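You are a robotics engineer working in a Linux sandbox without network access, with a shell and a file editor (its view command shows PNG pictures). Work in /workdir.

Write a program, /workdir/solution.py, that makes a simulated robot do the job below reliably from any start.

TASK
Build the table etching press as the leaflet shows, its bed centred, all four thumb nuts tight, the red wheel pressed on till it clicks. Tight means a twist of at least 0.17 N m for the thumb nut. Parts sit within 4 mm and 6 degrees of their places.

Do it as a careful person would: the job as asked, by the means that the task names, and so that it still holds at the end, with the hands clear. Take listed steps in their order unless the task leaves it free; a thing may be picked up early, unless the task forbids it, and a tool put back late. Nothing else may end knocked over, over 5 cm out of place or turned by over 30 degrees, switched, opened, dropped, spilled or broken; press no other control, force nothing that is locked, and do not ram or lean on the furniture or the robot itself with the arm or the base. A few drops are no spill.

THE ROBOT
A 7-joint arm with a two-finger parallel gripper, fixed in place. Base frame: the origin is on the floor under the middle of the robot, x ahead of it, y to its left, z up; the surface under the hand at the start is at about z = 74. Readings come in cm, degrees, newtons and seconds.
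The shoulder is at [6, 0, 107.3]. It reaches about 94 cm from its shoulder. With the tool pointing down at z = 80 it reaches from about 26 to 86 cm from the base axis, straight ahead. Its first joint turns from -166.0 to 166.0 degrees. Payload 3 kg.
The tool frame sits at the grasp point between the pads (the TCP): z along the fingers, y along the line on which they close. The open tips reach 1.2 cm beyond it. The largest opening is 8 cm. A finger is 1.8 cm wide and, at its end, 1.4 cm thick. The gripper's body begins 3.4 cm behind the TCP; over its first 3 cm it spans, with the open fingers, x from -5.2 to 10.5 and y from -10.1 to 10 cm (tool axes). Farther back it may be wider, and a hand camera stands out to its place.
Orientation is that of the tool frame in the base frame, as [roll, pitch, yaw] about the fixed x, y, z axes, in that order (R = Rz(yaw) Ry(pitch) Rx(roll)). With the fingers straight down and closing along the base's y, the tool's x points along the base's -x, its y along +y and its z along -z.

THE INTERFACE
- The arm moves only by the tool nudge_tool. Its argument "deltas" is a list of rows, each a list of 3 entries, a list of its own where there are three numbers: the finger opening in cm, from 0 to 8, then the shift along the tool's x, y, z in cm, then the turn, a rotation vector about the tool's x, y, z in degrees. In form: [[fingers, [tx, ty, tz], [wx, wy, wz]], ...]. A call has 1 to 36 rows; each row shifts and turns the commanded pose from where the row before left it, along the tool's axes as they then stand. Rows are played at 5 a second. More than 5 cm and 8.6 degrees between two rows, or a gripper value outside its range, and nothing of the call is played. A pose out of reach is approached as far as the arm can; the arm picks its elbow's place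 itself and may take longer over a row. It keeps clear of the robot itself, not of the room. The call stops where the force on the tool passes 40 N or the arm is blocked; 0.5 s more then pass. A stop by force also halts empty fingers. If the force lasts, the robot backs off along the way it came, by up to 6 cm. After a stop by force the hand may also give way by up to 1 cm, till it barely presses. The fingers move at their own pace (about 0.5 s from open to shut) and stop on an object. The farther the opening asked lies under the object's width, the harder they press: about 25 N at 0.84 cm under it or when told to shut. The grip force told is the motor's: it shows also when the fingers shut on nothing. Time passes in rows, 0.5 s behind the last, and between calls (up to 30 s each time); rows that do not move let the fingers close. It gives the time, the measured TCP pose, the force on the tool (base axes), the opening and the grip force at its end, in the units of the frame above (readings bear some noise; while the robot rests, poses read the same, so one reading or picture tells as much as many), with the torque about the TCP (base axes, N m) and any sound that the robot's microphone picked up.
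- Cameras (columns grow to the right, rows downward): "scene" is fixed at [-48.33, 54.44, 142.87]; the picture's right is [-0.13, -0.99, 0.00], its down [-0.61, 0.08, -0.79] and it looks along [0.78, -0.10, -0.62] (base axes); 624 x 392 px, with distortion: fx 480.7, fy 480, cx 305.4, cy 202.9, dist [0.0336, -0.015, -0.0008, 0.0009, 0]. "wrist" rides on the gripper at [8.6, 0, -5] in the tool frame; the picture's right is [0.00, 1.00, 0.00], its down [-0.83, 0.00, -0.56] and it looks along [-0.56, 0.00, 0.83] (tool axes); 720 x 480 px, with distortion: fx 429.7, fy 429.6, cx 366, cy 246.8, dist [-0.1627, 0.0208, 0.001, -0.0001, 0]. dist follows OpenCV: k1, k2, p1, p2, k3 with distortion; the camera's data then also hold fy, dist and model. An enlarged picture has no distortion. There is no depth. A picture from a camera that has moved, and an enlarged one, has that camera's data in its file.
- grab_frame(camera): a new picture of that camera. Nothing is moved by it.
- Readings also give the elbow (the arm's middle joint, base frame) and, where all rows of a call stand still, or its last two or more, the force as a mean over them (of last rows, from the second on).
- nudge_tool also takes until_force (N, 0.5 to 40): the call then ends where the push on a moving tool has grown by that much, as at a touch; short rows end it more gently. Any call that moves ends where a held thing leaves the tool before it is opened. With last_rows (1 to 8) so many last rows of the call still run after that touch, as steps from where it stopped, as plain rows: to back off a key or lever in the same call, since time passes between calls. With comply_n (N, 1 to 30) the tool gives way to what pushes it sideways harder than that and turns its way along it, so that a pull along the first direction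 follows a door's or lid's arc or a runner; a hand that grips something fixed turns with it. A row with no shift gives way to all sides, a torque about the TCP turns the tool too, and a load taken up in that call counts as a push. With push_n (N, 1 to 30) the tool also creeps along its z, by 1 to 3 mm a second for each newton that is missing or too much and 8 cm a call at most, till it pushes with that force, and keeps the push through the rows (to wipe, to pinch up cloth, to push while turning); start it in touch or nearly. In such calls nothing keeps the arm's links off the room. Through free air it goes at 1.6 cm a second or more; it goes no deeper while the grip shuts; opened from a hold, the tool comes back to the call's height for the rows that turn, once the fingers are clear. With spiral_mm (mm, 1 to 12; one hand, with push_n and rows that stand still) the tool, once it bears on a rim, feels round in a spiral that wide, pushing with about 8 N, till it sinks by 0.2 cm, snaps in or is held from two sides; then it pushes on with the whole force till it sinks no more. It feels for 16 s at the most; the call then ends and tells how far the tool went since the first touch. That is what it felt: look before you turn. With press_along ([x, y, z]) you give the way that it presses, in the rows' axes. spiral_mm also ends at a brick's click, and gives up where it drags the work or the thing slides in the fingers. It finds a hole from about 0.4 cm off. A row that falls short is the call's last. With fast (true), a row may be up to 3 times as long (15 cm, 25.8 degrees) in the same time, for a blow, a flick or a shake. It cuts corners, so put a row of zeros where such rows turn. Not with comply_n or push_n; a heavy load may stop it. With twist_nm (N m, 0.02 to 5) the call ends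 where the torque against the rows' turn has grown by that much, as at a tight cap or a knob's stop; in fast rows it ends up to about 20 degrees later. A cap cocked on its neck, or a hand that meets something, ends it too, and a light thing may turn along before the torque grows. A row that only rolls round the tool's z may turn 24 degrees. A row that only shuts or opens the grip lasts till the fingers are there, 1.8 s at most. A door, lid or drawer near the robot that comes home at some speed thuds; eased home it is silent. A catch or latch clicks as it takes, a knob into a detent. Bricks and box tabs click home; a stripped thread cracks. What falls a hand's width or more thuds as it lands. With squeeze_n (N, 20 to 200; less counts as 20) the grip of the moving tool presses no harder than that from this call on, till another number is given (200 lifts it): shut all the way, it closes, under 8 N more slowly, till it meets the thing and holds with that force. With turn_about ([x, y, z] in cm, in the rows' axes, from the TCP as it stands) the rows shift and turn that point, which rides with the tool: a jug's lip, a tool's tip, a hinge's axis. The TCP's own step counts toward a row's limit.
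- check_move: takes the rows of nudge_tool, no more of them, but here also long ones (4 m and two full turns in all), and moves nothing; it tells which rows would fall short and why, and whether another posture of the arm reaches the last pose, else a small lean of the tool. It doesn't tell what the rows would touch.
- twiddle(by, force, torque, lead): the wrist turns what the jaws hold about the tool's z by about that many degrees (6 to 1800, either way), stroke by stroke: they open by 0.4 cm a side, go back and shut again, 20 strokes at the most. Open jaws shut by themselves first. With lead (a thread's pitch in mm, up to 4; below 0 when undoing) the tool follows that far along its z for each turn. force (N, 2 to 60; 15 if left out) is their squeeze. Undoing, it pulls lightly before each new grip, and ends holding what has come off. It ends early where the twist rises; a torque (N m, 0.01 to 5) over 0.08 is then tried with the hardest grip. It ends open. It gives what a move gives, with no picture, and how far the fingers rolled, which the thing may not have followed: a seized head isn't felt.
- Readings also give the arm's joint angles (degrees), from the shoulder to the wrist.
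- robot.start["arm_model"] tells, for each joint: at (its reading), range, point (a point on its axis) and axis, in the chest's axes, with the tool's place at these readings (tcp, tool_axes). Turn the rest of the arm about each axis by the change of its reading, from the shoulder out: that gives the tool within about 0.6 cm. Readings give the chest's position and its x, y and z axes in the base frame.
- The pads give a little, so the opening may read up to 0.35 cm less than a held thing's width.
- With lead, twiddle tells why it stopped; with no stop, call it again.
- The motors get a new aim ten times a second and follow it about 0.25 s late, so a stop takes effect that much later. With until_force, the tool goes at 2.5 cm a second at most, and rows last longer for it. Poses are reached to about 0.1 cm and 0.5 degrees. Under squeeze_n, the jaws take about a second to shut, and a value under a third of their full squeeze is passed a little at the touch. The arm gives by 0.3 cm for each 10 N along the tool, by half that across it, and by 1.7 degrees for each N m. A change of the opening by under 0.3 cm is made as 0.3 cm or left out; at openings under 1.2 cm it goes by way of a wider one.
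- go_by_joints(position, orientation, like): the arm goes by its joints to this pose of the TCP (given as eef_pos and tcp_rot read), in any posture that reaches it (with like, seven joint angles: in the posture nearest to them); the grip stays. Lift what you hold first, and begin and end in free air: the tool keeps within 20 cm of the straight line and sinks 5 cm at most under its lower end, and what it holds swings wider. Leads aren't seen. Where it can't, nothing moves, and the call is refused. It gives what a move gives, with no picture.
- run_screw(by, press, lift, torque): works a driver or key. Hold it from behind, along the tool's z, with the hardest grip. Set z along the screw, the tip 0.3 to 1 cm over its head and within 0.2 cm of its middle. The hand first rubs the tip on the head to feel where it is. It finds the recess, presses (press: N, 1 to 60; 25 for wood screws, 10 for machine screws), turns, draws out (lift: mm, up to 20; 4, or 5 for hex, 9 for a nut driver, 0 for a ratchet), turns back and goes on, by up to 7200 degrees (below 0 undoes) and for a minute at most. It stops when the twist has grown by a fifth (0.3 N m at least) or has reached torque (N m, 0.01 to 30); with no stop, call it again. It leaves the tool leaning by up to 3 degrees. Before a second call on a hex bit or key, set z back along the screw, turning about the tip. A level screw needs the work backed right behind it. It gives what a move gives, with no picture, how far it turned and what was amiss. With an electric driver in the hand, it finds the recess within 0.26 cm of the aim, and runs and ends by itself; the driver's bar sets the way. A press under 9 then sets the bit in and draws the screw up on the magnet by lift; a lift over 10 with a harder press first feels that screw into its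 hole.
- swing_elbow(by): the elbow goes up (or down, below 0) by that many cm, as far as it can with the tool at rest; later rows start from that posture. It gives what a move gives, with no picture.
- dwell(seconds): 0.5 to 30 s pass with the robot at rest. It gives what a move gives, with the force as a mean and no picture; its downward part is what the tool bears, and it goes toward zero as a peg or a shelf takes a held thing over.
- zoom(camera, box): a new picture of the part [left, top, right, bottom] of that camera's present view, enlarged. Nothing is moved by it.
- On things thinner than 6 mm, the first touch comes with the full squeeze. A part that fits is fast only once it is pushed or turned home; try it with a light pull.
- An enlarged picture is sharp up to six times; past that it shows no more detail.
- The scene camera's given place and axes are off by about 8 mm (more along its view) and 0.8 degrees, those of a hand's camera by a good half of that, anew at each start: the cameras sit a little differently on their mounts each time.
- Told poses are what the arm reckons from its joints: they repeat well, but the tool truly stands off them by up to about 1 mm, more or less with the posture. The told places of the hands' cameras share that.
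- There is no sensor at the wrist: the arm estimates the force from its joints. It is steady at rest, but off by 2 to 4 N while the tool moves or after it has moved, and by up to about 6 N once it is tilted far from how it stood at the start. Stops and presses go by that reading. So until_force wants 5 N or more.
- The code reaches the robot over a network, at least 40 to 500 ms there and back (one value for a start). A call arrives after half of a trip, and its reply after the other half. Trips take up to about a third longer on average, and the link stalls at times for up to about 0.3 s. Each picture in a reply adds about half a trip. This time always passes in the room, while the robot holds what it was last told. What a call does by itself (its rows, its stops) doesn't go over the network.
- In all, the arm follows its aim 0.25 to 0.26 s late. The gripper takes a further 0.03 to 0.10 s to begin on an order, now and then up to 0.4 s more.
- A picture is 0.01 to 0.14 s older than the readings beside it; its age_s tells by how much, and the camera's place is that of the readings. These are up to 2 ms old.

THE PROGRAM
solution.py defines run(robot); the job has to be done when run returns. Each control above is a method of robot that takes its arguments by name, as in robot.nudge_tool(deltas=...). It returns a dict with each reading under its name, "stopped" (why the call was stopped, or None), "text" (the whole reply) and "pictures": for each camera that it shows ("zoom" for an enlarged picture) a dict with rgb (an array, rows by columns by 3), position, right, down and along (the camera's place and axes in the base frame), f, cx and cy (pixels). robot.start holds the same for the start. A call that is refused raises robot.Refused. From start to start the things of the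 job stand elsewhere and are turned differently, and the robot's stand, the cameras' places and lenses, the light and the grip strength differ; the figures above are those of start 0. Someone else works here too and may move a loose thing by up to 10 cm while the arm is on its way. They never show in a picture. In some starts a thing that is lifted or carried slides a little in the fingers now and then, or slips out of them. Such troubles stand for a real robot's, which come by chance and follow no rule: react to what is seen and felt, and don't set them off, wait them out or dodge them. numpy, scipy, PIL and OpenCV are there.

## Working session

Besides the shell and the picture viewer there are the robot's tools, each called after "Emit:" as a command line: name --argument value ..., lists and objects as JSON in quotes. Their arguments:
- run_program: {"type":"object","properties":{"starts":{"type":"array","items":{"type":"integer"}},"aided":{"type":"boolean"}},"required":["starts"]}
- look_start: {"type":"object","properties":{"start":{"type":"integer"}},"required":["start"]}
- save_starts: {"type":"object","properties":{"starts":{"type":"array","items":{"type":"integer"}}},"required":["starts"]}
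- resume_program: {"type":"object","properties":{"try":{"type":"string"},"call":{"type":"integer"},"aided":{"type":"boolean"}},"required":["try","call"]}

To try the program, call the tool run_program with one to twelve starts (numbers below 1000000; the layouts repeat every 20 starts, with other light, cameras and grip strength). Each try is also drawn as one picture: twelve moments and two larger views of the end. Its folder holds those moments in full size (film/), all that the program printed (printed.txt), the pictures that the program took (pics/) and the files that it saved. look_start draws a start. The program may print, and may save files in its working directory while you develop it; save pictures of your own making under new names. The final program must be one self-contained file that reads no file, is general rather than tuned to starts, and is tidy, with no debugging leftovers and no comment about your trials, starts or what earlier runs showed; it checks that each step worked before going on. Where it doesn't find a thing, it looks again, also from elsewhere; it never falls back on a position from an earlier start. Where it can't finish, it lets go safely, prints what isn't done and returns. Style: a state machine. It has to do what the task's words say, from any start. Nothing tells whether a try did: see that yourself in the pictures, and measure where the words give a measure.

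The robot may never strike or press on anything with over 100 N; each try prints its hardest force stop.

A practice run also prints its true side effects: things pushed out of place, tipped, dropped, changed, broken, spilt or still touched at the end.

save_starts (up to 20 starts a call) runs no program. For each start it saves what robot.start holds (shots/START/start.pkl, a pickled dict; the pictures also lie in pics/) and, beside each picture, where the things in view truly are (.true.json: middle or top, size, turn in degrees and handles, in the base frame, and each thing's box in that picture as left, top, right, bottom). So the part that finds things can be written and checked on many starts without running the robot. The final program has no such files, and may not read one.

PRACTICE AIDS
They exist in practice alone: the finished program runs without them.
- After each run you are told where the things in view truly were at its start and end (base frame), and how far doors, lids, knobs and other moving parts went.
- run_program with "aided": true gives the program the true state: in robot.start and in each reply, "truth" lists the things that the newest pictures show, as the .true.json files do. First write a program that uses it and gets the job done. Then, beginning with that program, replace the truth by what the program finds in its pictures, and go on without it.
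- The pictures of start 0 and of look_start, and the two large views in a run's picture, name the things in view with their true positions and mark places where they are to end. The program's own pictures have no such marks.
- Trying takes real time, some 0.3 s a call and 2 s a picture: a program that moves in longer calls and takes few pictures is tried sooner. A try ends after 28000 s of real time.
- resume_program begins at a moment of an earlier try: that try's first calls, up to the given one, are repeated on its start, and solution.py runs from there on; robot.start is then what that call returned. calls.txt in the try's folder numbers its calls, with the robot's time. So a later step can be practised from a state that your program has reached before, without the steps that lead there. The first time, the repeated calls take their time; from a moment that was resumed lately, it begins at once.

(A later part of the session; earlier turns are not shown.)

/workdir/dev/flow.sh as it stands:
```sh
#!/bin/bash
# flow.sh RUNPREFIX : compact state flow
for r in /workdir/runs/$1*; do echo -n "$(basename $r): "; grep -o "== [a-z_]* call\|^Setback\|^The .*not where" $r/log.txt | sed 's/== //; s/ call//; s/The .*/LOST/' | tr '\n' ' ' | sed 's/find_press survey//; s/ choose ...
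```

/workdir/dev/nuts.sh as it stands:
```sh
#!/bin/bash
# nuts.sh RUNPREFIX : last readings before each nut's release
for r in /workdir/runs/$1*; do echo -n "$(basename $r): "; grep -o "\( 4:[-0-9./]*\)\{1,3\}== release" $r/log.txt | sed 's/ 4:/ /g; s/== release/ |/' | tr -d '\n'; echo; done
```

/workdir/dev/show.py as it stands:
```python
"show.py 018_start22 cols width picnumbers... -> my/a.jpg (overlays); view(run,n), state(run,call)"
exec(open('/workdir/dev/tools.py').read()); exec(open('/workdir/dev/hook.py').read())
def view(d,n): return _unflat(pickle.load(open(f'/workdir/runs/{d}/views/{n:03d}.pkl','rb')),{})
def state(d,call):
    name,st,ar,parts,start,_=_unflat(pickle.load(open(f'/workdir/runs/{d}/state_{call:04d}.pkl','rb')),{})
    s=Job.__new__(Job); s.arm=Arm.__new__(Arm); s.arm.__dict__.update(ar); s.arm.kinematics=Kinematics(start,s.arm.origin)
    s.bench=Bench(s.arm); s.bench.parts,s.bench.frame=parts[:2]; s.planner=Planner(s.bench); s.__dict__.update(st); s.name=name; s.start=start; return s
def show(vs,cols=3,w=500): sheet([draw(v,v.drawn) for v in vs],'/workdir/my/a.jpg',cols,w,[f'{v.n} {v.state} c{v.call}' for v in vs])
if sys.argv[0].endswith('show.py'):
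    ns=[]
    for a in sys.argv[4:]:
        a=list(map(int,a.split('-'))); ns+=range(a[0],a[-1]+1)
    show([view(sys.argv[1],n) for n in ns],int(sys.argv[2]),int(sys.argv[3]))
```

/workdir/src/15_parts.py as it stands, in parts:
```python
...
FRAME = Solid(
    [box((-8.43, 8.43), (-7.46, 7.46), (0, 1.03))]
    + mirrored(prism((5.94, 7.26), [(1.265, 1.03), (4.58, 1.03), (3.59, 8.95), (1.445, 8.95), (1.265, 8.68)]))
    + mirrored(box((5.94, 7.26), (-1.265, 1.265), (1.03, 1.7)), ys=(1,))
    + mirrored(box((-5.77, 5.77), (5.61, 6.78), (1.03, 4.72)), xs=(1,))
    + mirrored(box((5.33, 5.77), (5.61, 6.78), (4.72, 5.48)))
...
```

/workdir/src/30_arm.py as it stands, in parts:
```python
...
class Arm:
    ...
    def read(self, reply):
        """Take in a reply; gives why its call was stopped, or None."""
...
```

Emit:
run_program --starts '[41,42,45,46,49,50]'

```text
start 41: the program ran to its end; ended at 1142 s after 525 calls; force stops 0; side effects: none; picture: runs/019_start41/film.png
truly, at the start (base frame, cm): bronze lower bearing middle [14.5, 52.0, 75.9], turned -45.0 degrees; nylon upper bearing middle [18.9, 40.9, 75.8], turned -78.0 degrees; black yoke middle [20.5, 55.2, 76.2], turned 45.0 degrees; bronze lower bearing middle [18.4, 48.1, 75.9], turned -45.0 degrees; nylon upper bearing middle [26.3, 32.3, 75.8], turned -19.0 degrees; black yoke middle [27.6, 48.1, 76.2], turned 45.0 degrees; dark drive roller middle [34.0, 60.0, 76.5], turned -135.0 degrees; bright top roller middle [28.6, 56.2, 76.5], turned -134.0 degrees; press bed middle [60.2, 31.1, 77.0], turned -32.0 degrees; thumb nut middle [59.6, 1.9, 74.7], turned 24.0 degrees; thumb nut middle [62.2, 8.9, 74.7], turned -32.0 degrees; thumb nut middle [60.1, 16.4, 75.6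], turned 108.0 degrees; thumb nut middle [68.1, 24.0, 75.6], turned -45.0 degrees; red hand wheel middle [41.9, 23.3, 77.5], turned 45.0 degrees; table press frame middle [42.8, 40.0, 80.4], turned -45.0 degrees; table press board middle [41.4, 38.5, 75.0], turned -45.0 degrees
truly, at the end (base frame, cm): bronze lower bearing middle [38.1, 44.7, 77.7], turned -45.0 degrees; nylon upper bearing middle [38.2, 44.6, 82.5], turned -45.0 degrees; black yoke middle [47.5, 35.4, 84.3], turned -45.0 degrees; bronze lower bearing middle [47.4, 35.4, 77.7], turned -45.0 degrees; nylon upper bearing middle [47.5, 35.3, 82.5], turned -45.0 degrees; black yoke middle [38.2, 44.7, 84.3], turned 135.0 degrees; dark drive roller middle [43.5, 39.4, 78.2], turned -135.0 degrees; bright top roller middle [42.8, 39.9, 82.0], turned 45.0 degrees; press bed middle [42.8, 39.9, 81.0], turned 135.0 degrees; thumb nut middle [36.3, 42.8, 85.4], turned 33.0 degrees; thumb nut middle [45.6, 33.5, 85.4], turned -32.0 degrees; thumb nut middle [40.0, 46.5, 85.4], turned 96.0 degrees; thumb nut middle [49.3, 37.1, 85.4], turned -38.0 degrees; red hand wheel middle [49.8, 33.1, 78.2], turned 46.0 degrees; table press frame middle [42.8, 40.0, 80.4], turned -45.0 degrees; table press board middle [41.4, 38.6, 75.0], turned -45.0 degrees
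The press is built.
END calls 525 pics 113 t 1141.5 real 1736 cpu 111 MB 197

start 42: the program ran to its end; ended at 1158 s after 596 calls; force stops 0; side effects: none; picture: runs/019_start42/film.png
truly, at the start (base frame, cm): bronze lower bearing middle [14.6, 61.1, 75.0], turned -127.0 degrees; nylon upper bearing middle [16.8, 47.5, 75.2], turned 65.0 degrees; black yoke middle [24.0, 58.7, 76.2], turned 45.0 degrees; bronze lower bearing middle [17.1, 65.7, 75.0], turned -54.0 degrees; nylon upper bearing middle [48.5, 58.4, 75.8], turned 134.0 degrees; black yoke middle [31.1, 51.6, 76.2], turned 45.0 degrees; dark drive roller middle [37.5, 63.6, 76.5], turned -135.0 degrees; bright top roller middle [32.2, 59.8, 76.5], turned -134.0 degrees; press bed middle [59.4, 27.6, 77.1], turned -45.0 degrees; thumb nut middle [57.1, 7.7, 74.7], turned -100.0 degrees; thumb nut middle [68.1, 22.4, 75.6], turned 101.0 degrees; thumb nut middle [63.5, 13.2, 74.7], turned -91.0 degrees; thumb nut middle [75.8, 26.1, 74.9], turned -129.0 degrees; red hand wheel middle [45.5, 26.8, 77.5], turned 45.0 degrees; table press frame middle [46.3, 43.5, 80.4], turned -45.0 degrees; table press board middle [44.9, 42.1, 75.0], turned -45.0 degrees
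truly, at the end (base frame, cm): bronze lower bearing middle [41.6, 48.2, 77.7], turned 135.0 degrees; nylon upper bearing middle [51.0, 38.9, 82.5], turned -45.0 degrees; black yoke middle [51.0, 38.8, 84.3], turned -45.0 degrees; bronze lower bearing middle [51.0, 38.9, 77.7], turned -45.0 degrees; nylon upper bearing middle [41.6, 48.2, 82.5], turned -45.0 degrees; black yoke middle [41.8, 48.2, 84.3], turned 135.0 degrees; dark drive roller middle [47.0, 42.9, 78.2], turned -135.0 degrees; bright top roller middle [46.4, 43.6, 82.0], turned -135.0 degrees; press bed middle [46.3, 43.4, 81.0], turned 135.0 degrees; thumb nut middle [39.8, 46.3, 85.4], turned -124.0 degrees; thumb nut middle [43.5, 50.0, 85.4], turned 127.0 degrees; thumb nut middle [52.8, 40.7, 85.4], turned -41.0 degrees; thumb nut middle [49.1, 37.0, 85.4], turned -86.0 degrees; red hand wheel middle [53.3, 36.6, 78.2], turned 45.0 degrees; table press frame middle [46.3, 43.5, 80.4], turned -45.0 degrees; table press board middle [44.9, 42.1, 75.0], turned -45.0 degrees
Setback: the thumb nut did not go in
Setback: the thumb nut did not go in
The press is built.
END calls 596 pics 131 t 1157.5 real 1796 cpu 128 MB 205

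start 45: the program ran to its end; ended at 1048 s after 596 calls; force stops 0; side effects: none; picture: runs/019_start45/film.png
truly, at the start (base frame, cm): bronze lower bearing middle [19.0, 74.5, 75.0], turned -42.0 degrees; nylon upper bearing middle [19.8, 50.7, 75.2], turned -100.0 degrees; black yoke middle [24.0, 65.8, 76.2], turned 45.0 degrees; bronze lower bearing middle [19.8, 64.2, 75.9], turned -62.0 degrees; nylon upper bearing middle [50.4, 62.0, 76.1], turned -12.0 degrees; black yoke middle [31.1, 58.7, 76.2], turned 45.0 degrees; dark drive roller middle [37.5, 70.6, 76.5], turned -135.0 degrees; bright top roller middle [32.2, 66.8, 76.5], turned -134.0 degrees; press bed middle [59.4, 34.6, 77.1], turned -45.0 degrees; thumb nut middle [46.8, 25.2, 74.7], turned -109.0 degrees; thumb nut middle [70.8, 23.8, 74.7], turned 45.0 degrees; thumb nut middle [61.9, 25.0, 75.6], turned 161.0 degrees; thumb nut middle [59.5, 11.9, 74.7], turned -145.0 degrees; red hand wheel middle [45.5, 33.9, 77.5], turned 45.0 degrees
truly, at the end (base frame, cm): bronze lower bearing middle [51.1, 45.9, 77.7], turned -45.0 degrees; nylon upper bearing middle [51.0, 46.0, 82.5], turned -45.0 degrees; black yoke middle [41.8, 55.4, 84.3], turned -45.0 degrees; bronze lower bearing middle [41.7, 55.4, 77.7], turned -45.0 degrees; nylon upper bearing middle [41.7, 55.3, 82.5], turned -45.0 degrees; black yoke middle [51.0, 46.0, 84.3], turned 135.0 degrees; dark drive roller middle [47.0, 50.0, 78.2], turned -135.0 degrees; bright top roller middle [46.3, 50.6, 82.0], turned 45.0 degrees; press bed middle [46.4, 50.6, 81.0], turned 135.0 degrees; thumb nut middle [49.2, 44.1, 85.4], turned -134.0 degrees; thumb nut middle [43.6, 57.1, 85.4], turned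 65.0 degrees; thumb nut middle [52.9, 47.8, 85.4], turned 154.0 degrees; thumb nut middle [39.9, 53.5, 85.4], turned -119.0 degrees; red hand wheel middle [53.3, 43.7, 78.2], turned 45.0 degrees; table press frame middle [46.4, 50.6, 80.4], turned -45.0 degrees; table press board middle [45.0, 49.2, 75.0], turned -45.0 degrees
Setback: the thumb nut did not go in
The press is built.
END calls 596 pics 121 t 1047.5 real 1624 cpu 125 MB 197

start 46: the program ran to its end; ended at 1726 s after 804 calls; force stops 0; side effects: none; picture: runs/019_start46/film.png
truly, at the start (base frame, cm): bronze lower bearing middle [0.4, 62.6, 75.0], turned -10.0 degrees; nylon upper bearing middle [-0.5, 50.4, 75.0], turned 157.0 degrees; black yoke middle [9.9, 58.7, 76.2], turned 45.0 degrees; bronze lower bearing middle [7.8, 51.6, 75.9], turned -45.0 degrees; nylon upper bearing middle [39.8, 56.7, 75.2], turned -77.0 degrees; black yoke middle [17.0, 51.6, 76.2], turned 45.0 degrees; dark drive roller middle [23.4, 63.6, 76.5], turned -135.0 degrees; bright top roller middle [18.0, 59.8, 76.5], turned -134.0 degrees; press bed middle [45.3, 27.6, 77.1], turned -45.0 degrees; thumb nut middle [33.5, 16.5, 74.7], turned 73.0 degrees; thumb nut middle [50.7, 12.5, 74.7], turned -51.0 degrees; thumb nut middle [53.9, 20.4, 75.6], turned -131.0 degrees; thumb nut middle [40.3, 12.2, 74.9], turned -154.0 degrees; red hand wheel middle [31.3, 26.8, 77.5], turned 45.0 degrees; table press frame middle [32.2, 43.5, 80.4], turned -45.0 degrees; table press board middle [30.8, 42.1, 75.0], turned -45.0 degrees
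truly, at the end (base frame, cm): bronze lower bearing middle [36.9, 38.9, 77.7], turned -45.0 degrees; nylon upper bearing middle [36.8, 38.9, 82.5], turned 135.0 degrees; black yoke middle [36.9, 38.9, 84.3], turned -45.0 degrees; bronze lower bearing middle [27.5, 48.3, 77.7], turned -45.0 degrees; nylon upper bearing middle [27.6, 48.2, 82.5], turned -45.0 degrees; black yoke middle [27.5, 48.2, 84.3], turned 135.0 degrees; dark drive roller middle [33.1, 42.8, 78.2], turned -135.0 degrees; bright top roller middle [32.2, 43.6, 82.0], turned -135.0 degrees; press bed middle [32.2, 43.6, 81.0], turned 135.0 degrees; thumb nut middle [25.7, 46.4, 85.4], turned 47.0 degrees; thumb nut middle [38.7, 40.7, 85.4], turned 9.0 degrees; thumb nut middle [29.4, 50.0, 85.4], turned -119.0 degrees; thumb nut middle [35.0, 37.0, 85.4], turned 173.0 degrees; red hand wheel middle [22.8, 22.8, 75.2], turned -64.0 degrees; table press frame middle [32.2, 43.5, 80.4], turned -45.0 degrees; table press board middle [30.8, 42.1, 75.0], turned -45.0 degrees
Setback: there is no room to take the wheel
Setback: there is no room to take the wheel
Setback: there is no room to take the wheel
Setback: there is no room to take the wheel
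Setback: there is no room to take the wheel
Setback: there is no room to take the wheel
Setback: there is no room to take the wheel
Setback: there is no room to take the wheel
Setback: there is no room to take the wheel
Setback: there is no room to take the wheel
Setback: there is no room to take the wheel
Not fitted: wheel
END calls 804 pics 166 t 1725.7 real 2285 cpu 405 MB 200

start 49: the program ran to its end; ended at 1311 s after 652 calls; force stops 0; side effects: none; picture: runs/019_start49/film.png
truly, at the start (base frame, cm): bronze lower bearing middle [18.0, 55.5, 75.9], turned -45.0 degrees; nylon upper bearing middle [13.5, 67.5, 75.2], turned -172.0 degrees; black yoke middle [24.0, 58.7, 76.2], turned 45.0 degrees; bronze lower bearing middle [23.5, 53.9, 75.9], turned 27.0 degrees; nylon upper bearing middle [26.6, 40.3, 75.8], turned -105.0 degrees; black yoke middle [31.1, 51.6, 76.2], turned 45.0 degrees; dark drive roller middle [37.5, 63.6, 76.5], turned -135.0 degrees; bright top roller middle [32.2, 59.8, 76.5], turned -134.0 degrees; press bed middle [59.4, 27.6, 77.1], turned -45.0 degrees; thumb nut middle [46.7, 19.2, 75.2], turned 127.0 degrees; thumb nut middle [62.7, 12.0, 74.7], turned 20.0 degrees; thumb nut middle [69.2, 15.8, 74.7], turned 175.0 degrees; thumb nut middle [55.9, 12.2, 75.6], turned 73.0 degrees; red hand wheel middle [45.5, 26.8, 77.5], turned 45.0 degrees
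truly, at the end (base frame, cm): bronze lower bearing middle [41.6, 48.2, 77.7], turned -45.0 degrees; nylon upper bearing middle [41.6, 48.1, 82.5], turned 135.0 degrees; black yoke middle [50.9, 38.9, 84.3], turned -45.0 degrees; bronze lower bearing middle [51.0, 38.9, 77.7], turned -45.0 degrees; nylon upper bearing middle [51.0, 38.8, 82.5], turned -45.0 degrees; black yoke middle [41.5, 48.1, 84.3], turned 135.0 degrees; dark drive roller middle [47.1, 42.8, 78.2], turned -135.0 degrees; bright top roller middle [46.3, 43.6, 82.0], turned -135.0 degrees; press bed middle [46.3, 43.6, 81.0], turned 135.0 degrees; thumb nut middle [46.7, 19.2, 75.2], turned 127.0 degrees; thumb nut middle [39.8, 46.3, 85.4], turned 97.0 degrees; thumb nut middle [43.4, 50.0, 85.4], turned -154.0 degrees; thumb nut middle [52.8, 40.7, 85.4], turned 104.0 degrees; red hand wheel middle [45.5, 26.8, 77.5], turned 45.0 degrees; table press frame middle [46.3, 43.5, 80.4], turned -45.0 degrees; table press board middle [44.9, 42.1, 75.0], turned -45.0 degrees
The thumb nut is not where it was; looking for it.
Setback: a move was stopped: stopped in row 5: the held thing left the tool; the commanded pose is now the measured one
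The thumb nut is not where it was; looking for it.
Setback: a move was stopped: stopped in row 5: the held thing left the tool; the commanded pose is now the measured one
The thumb nut is not where it was; looking for it.
Setback: a move was stopped: stopped in row 5: the held thing left the tool; the commanded pose is now the measured one
The thumb nut is not where it was; looking for it.
Setback: a move was stopped: stopped in row 5: the held thing left the tool; the commanded pose is now the measured one
The thumb nut is not where it was; looking for it.
Setback: a move was stopped: stopped in row 5: the held thing left the tool; the commanded pose is now the measured one
The thumb nut is not where it was; looking for it.
Not fitted: thumb nut, thumb nut, wheel
END calls 652 pics 157 t 1311.0 real 1779 cpu 196 MB 199

start 50: the program ran to its end; ended at 991 s after 546 calls; force stops 0; side effects: none; picture: runs/019_start50/film.png
truly, at the start (base frame, cm): bronze lower bearing middle [11.0, 62.6, 75.9], turned -45.0 degrees; nylon upper bearing middle [7.9, 55.0, 75.2], turned -85.0 degrees; black yoke middle [17.0, 65.8, 76.2], turned 45.0 degrees; bronze lower bearing middle [8.7, 67.9, 75.4], turned 105.0 degrees; nylon upper bearing middle [21.0, 44.0, 75.0], turned 85.0 degrees; black yoke middle [24.0, 58.7, 76.2], turned 45.0 degrees; dark drive roller middle [30.5, 70.6, 76.5], turned -135.0 degrees; bright top roller middle [25.1, 66.8, 76.5], turned -134.0 degrees; press bed middle [54.9, 36.6, 77.1], turned -45.0 degrees; thumb nut middle [46.1, 17.5, 74.7], turned 20.0 degrees; thumb nut middle [54.4, 24.8, 75.6], turned -166.0 degrees; thumb nut middle [60.2, 30.2, 75.6], turned -45.0 degrees; thumb nut middle [59.6, 16.0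, 74.7], turned 141.0 degrees; red hand wheel middle [38.4, 33.9, 77.5], turned 45.0 degrees; table press frame middle [39.2, 50.6, 80.4], turned -45.0 degrees; table press board middle [37.8, 49.1, 75.0], turned -45.0 degrees
truly, at the end (base frame, cm): bronze lower bearing middle [34.6, 55.4, 77.7], turned -45.0 degrees; nylon upper bearing middle [34.7, 55.3, 82.5], turned -45.0 degrees; black yoke middle [44.0, 46.0, 84.3], turned -45.0 degrees; bronze lower bearing middle [44.0, 46.0, 77.7], turned 135.0 degrees; nylon upper bearing middle [44.0, 45.9, 82.5], turned -45.0 degrees; black yoke middle [34.7, 55.4, 84.3], turned 135.0 degrees; dark drive roller middle [40.0, 50.1, 78.2], turned -135.0 degrees; bright top roller middle [39.3, 50.7, 82.0], turned -135.0 degrees; press bed middle [39.3, 50.6, 81.0], turned 135.0 degrees; thumb nut middle [32.8, 53.5, 85.4], turned 37.0 degrees; thumb nut middle [42.1, 44.1, 85.4], turned -153.0 degrees; thumb nut middle [45.8, 47.8, 85.4], turned -43.0 degrees; thumb nut middle [36.5, 57.2, 85.4], turned 141.0 degrees; red hand wheel middle [46.3, 43.8, 78.2], turned 45.0 degrees; table press frame middle [39.3, 50.7, 80.4], turned -45.0 degrees; table press board middle [37.9, 49.2, 75.0], turned -45.0 degrees
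The press is built.
END calls 546 pics 119 t 990.7 real 1544 cpu 120 MB 201
```

```bash
cd /workdir; dev/flow.sh 019; dev/nuts.sh 019
```

```text
019_start41: | OK| OK| OK| clear_way| OK| OK| OK ph| OK| OK| OK| A T rc| A T rc| A T rc| A T rc| A press_wheel rc| finish 
019_start42: | OK| OK| OK| clear_way ap grip carry set_down locate| clear_way| OK| OK| OK ph| OK| OK| OK OK| A T rc| A T rc| A T rc| A ! ci ! ci T rc| A press_wheel rc| finish 
019_start45: | OK| OK| OK| clear_way ap grip carry set_down locate| clear_way| OK| OK| OK ph| OK ph| OK| OK| A ! ci T rc| A T rc| A T rc| A T rc| A press_wheel rc| finish 
019_start46: | OK| OK| OK| clear_way ap grip carry set_down locate| clear_way| OK| OK| OK| ap grip carry set_down locate OK| OK| OK| ap grip carry ! LOST survey| A T T rc| A T rc| A T rc| A T rc| ap grip ! LOST survey| ap ap ! locate ap ! locate ap ! locate ap ! locate ap ! locate ap ! locate ap ! locate ap ! locate ap ! locate ap ap grip locate ap ! locate ap ! locate ap ! locate ap ! locate ap ! locate ap ! locate ap ! locate ap ! locate ap ! locate ap ! locate ap Setback give_up finish 
019_start49: | OK| ap grip locate LOST survey| OK| OK| clear_way| OK| OK| OK ph| OK ph| OK| OK| A T rc| A T rc| A T rc ap ap grip ! LOST survey| ap grip ! LOST survey| ap grip ! LOST survey| ap grip ! LOST survey| ap grip ! LOST survey| ap grip ! LOST survey| ap grip ! LOST survey| ap grip ! LOST survey| ap grip ! LOST survey| ap grip ! LOST survey| ap grip ! LOST survey| ap grip ! LOST survey give_up finish 
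019_start50: | OK| OK| OK| clear_way| OK| OK| OK ph| ap grip carry set_down locate OK ph| OK| OK| A T rc| A T rc| A T rc| A T rc| A press_wheel rc| finish 
019_start41:  -0.46/2.25 -0.42/2.25 -0.50/2.30 | -0.59/2.32 -0.35/2.37 | -0.55/2.25 -0.50/2.28 -0.35/2.32 | -0.36/2.25 -0.48/2.25 -0.37/2.30 |
019_start42:  -0.37/2.26 -0.38/2.29 -0.39/2.34 | -0.35/2.26 -0.38/2.29 -0.30/2.34 | -0.40/2.26 -0.29/2.29 -0.48/2.34 | -0.22/2.29 -0.43/2.29 -0.47/2.34 |
019_start45:  -0.33/2.27 -0.56/2.29 -0.46/2.32 | -0.43/2.27 -0.41/2.27 -0.34/2.32 | -0.41/2.27 -0.59/2.29 -0.42/2.34 | -0.31/2.27 -0.35/2.29 -0.45/2.32 |
019_start46:  -0.20/2.32 -0.08/2.38 | -0.41/2.27 -0.35/2.30 -0.10/2.36 | -0.40/2.27 -0.32/2.30 -0.33/2.36 | -0.07/2.27 -0.39/2.27 -0.34/2.32 |
019_start49:  -0.27/2.27 -0.33/2.27 -0.23/2.31 | -0.35/2.27 -0.53/2.27 -0.22/2.31 | -0.33/2.27 -0.27/2.27 -0.20/2.31 |
019_start50:  -0.26/2.30 -0.17/2.34 | -0.33/2.25 -0.43/2.27 -0.31/2.32 | -0.32/2.25 -0.34/2.27 -0.25/2.30 | -0.34/2.25 -0.28/2.27 -0.28/2.30 |
```

```bash
cd /workdir; awk '/== approach.*wheel/{f=1} f' runs/019_start46/log.txt | cut -c1-140 | head -22; echo; awk '/== try_nut/{n++} n>=3' runs/019_start49/log.txt | cut -c1-140 | sed -n 3,22p
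```

```text
== approach call 552 pic 117 t=1014 real=1557 wheel [ 11.2  -12.41   2.65] tilt 1
   pick cost 1.5 lean 29 tresp 0.0 margin 0.13 width 5.4 cpu 1.7
   identify pic 118 wheel [ 11.25 -12.39   2.68] tilt 2 [0.71 0.61]
   follow pic 118 True like 0.61 [0.06 0.01 0.03] [-0.  -1.5 -0.3]
== grip call 556 pic 118 t=1023 real=1566 wheel [ 11.25 -12.39   2.68] tilt 2
   follow pic 119 True like 0.87 [ 0.    0.01 -0.01] [-0.  -0.1  0. ]
   [call 562 go_by_joints] stop: the held thing left the tool; the commanded pose is now the measured one ['heard: thud']
Setback: a move was stopped: the held thing left the tool; the commanded pose is now the measured one
== recover call 562 pic 119 t=1034 real=1583 wheel [ 11.26 -12.38   2.67] tilt 2
The wheel is not where it was; looking for it.
== survey call 563 pic 119 t=1036 real=1586 
   identify pic 121 wheel [  8.05 -21.48   0.9 ] tilt 86 [0.52]
   identify pic 122 wheel [  8.03 -21.23   0.36] tilt 90 [0.54 0.55]
== choose call 572 pic 122 t=1050 real=1599 
== approach call 572 pic 122 t=1050 real=1599 wheel [  8.03 -21.23   0.36] tilt 90
   pick cost 14.7 lean 10 tresp 0.0 margin 0.00 width 5.4 cpu 9.2
   identify pic 123 wheel [  8.02 -21.22   0.33] tilt 90 [0.53 0.53 0.54]
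   follow pic 123 False like 0.54 [-0.01  0.01 -0.03] [ -0.    0.2 -38.3]
== approach call 576 pic 123 t=1065 real=1620 wheel [  8.02 -21.22   0.33] tilt 90
Setback: there is no room to take the wheel
== recover call 576 pic 123 t=1065 real=1631 wheel [  8.02 -21.22   0.33] tilt 90
== locate call 576 pic 123 t=1065 real=1631 wheel [  8.02 -21.22   0.33] tilt 90

== check call 472 pic 106 t=978 real=1412 thumb nut [-6.58 -2.51 10.59] tilt 0
   frame pic 107 [ 0.11 -0.81  0.  ] -1.03 score 0.57
   check False [-0.03  0.27  1.02] 11.7 like 0.54
   frame pic 108 [ 0.11 -0.81  0.  ] -1.03 score 0.11
   check False [-0.1   0.35  0.84] 12.2 like 0.10
== approach call 476 pic 108 t=987 real=1422 thumb nut [-6.62 -2.94 11.35] tilt 12
   pick cost 0.3 lean 2 tresp 0.0 margin 0.13 width 2.4 cpu 2.4
   identify pic 109 thumb nut [-6.62 -2.55 10.54] tilt 1 [0.85 0.79 0.72]
   follow pic 109 False like 0.72 [ 0.01  0.39 -0.81] [-12.   -2.8 -13.8]
== approach call 479 pic 109 t=996 real=1431 thumb nut [-6.62 -2.55 10.54] tilt 1
   pick cost 0.0 lean 0 tresp 0.0 margin 0.13 width 2.4 cpu 2.2
   identify pic 110 thumb nut [-6.62 -2.55 10.55] tilt 1 [0.74 0.79 0.83]
   follow pic 110 True like 0.83 [-0.01  0.01  0.01] [0.  0.1 0.5]
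== grip call 482 pic 110 t=1003 real=1439 thumb nut [-6.62 -2.55 10.55] tilt 1
   follow pic 111 True like 0.83 [-0.02  0.04 -0.04] [ 0.9 -0.4  1.5]
   [call 486 nudge_tool] stop: stopped in row 5: the held thing left the tool; the commanded pose is now the measured one 
Setback: a move was stopped: stopped in row 5: the held thing left the tool; the commanded pose is now the measured one
== recover call 486 pic 111 t=1012 real=1450 thumb nut [-6.64 -2.51 10.51] tilt 1
The thumb nut is not where it was; looking for it.
== survey call 487 pic 111 t=1014 real=1451 
```

```bash
cd /workdir; cat > dev/t13.py <<'E'
exec(open('/workdir/dev/show.py').read())
vs=[view('019_start49',n) for n in (107,108)]+[view('019_start46',n) for n in (120,122)]
vs[0].drawn=[(FRAME,np.eye(4))]+[d for d in vs[0].drawn if d[0] is not FRAME]
show(vs,2,600)
E
python3 dev/t13.py; grep -h "frame pic" runs/019*/log.txt runs/018*/log.txt runs/017*/log.txt | awk '{print $NF}' | sort | uniq -c | head -14 | tr '\n' ' '; grep "frame pic" runs/019_start49/log.txt | sed -n '22,30p'; awk '/== check.*yoke/{n++} n==2' runs/019_start42/log.txt | head -8 | cut -c1-120
```

```text
      1 0.11       1 0.26       1 0.36       1 0.45       1 0.50       3 0.52       2 0.53       2 0.54       7 0.55       8 0.56      10 0.57      16 0.58      15 0.59      16 0.60    frame pic 83 [-0.03 -0.01  0.01] 0.11 score 0.55
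   frame pic 87 [ 0.01 -0.01  0.02] 0.00 score 0.62
   frame pic 89 [-0.01  0.    0.02] -0.02 score 0.68
   frame pic 93 [-0.    0.01  0.02] -0.01 score 0.50
   frame pic 95 [-0.03  0.01  0.02] 0.18 score 0.70
   frame pic 99 [ 0.01 -0.01  0.02] 0.10 score 0.64
   frame pic 101 [-0.01  0.    0.02] -0.00 score 0.76
   frame pic 105 [0.01 0.05 0.01] -0.24 score 0.54
   frame pic 107 [ 0.11 -0.81  0.  ] -1.03 score 0.57
== check call 297 pic 86 t=537 real=617 yoke [6.63 0.02 9.48] tilt 1
   frame pic 87 [-0.06 -0.11  0.1 ] -0.01 score 0.61
   check False [-0.01 -0.11  0.3 ] 3.6 like 0.82
   frame pic 88 [ 0.14 -0.05  0.11] 0.14 score 0.66
   check False [-0.18 -0.02 -0.26] 1.9 like 0.61
== approach call 301 pic 88 t=543 real=623 yoke [ 6.56 -0.05  9.24] tilt 2
   pick cost 0.5 lean 0 tresp 0.0 margin 0.13 width 1.8 cpu 0.2
   identify pic 89 yoke [ 6.57 -0.03  9.28] tilt 2 [0.75 0.63 0.37]
```

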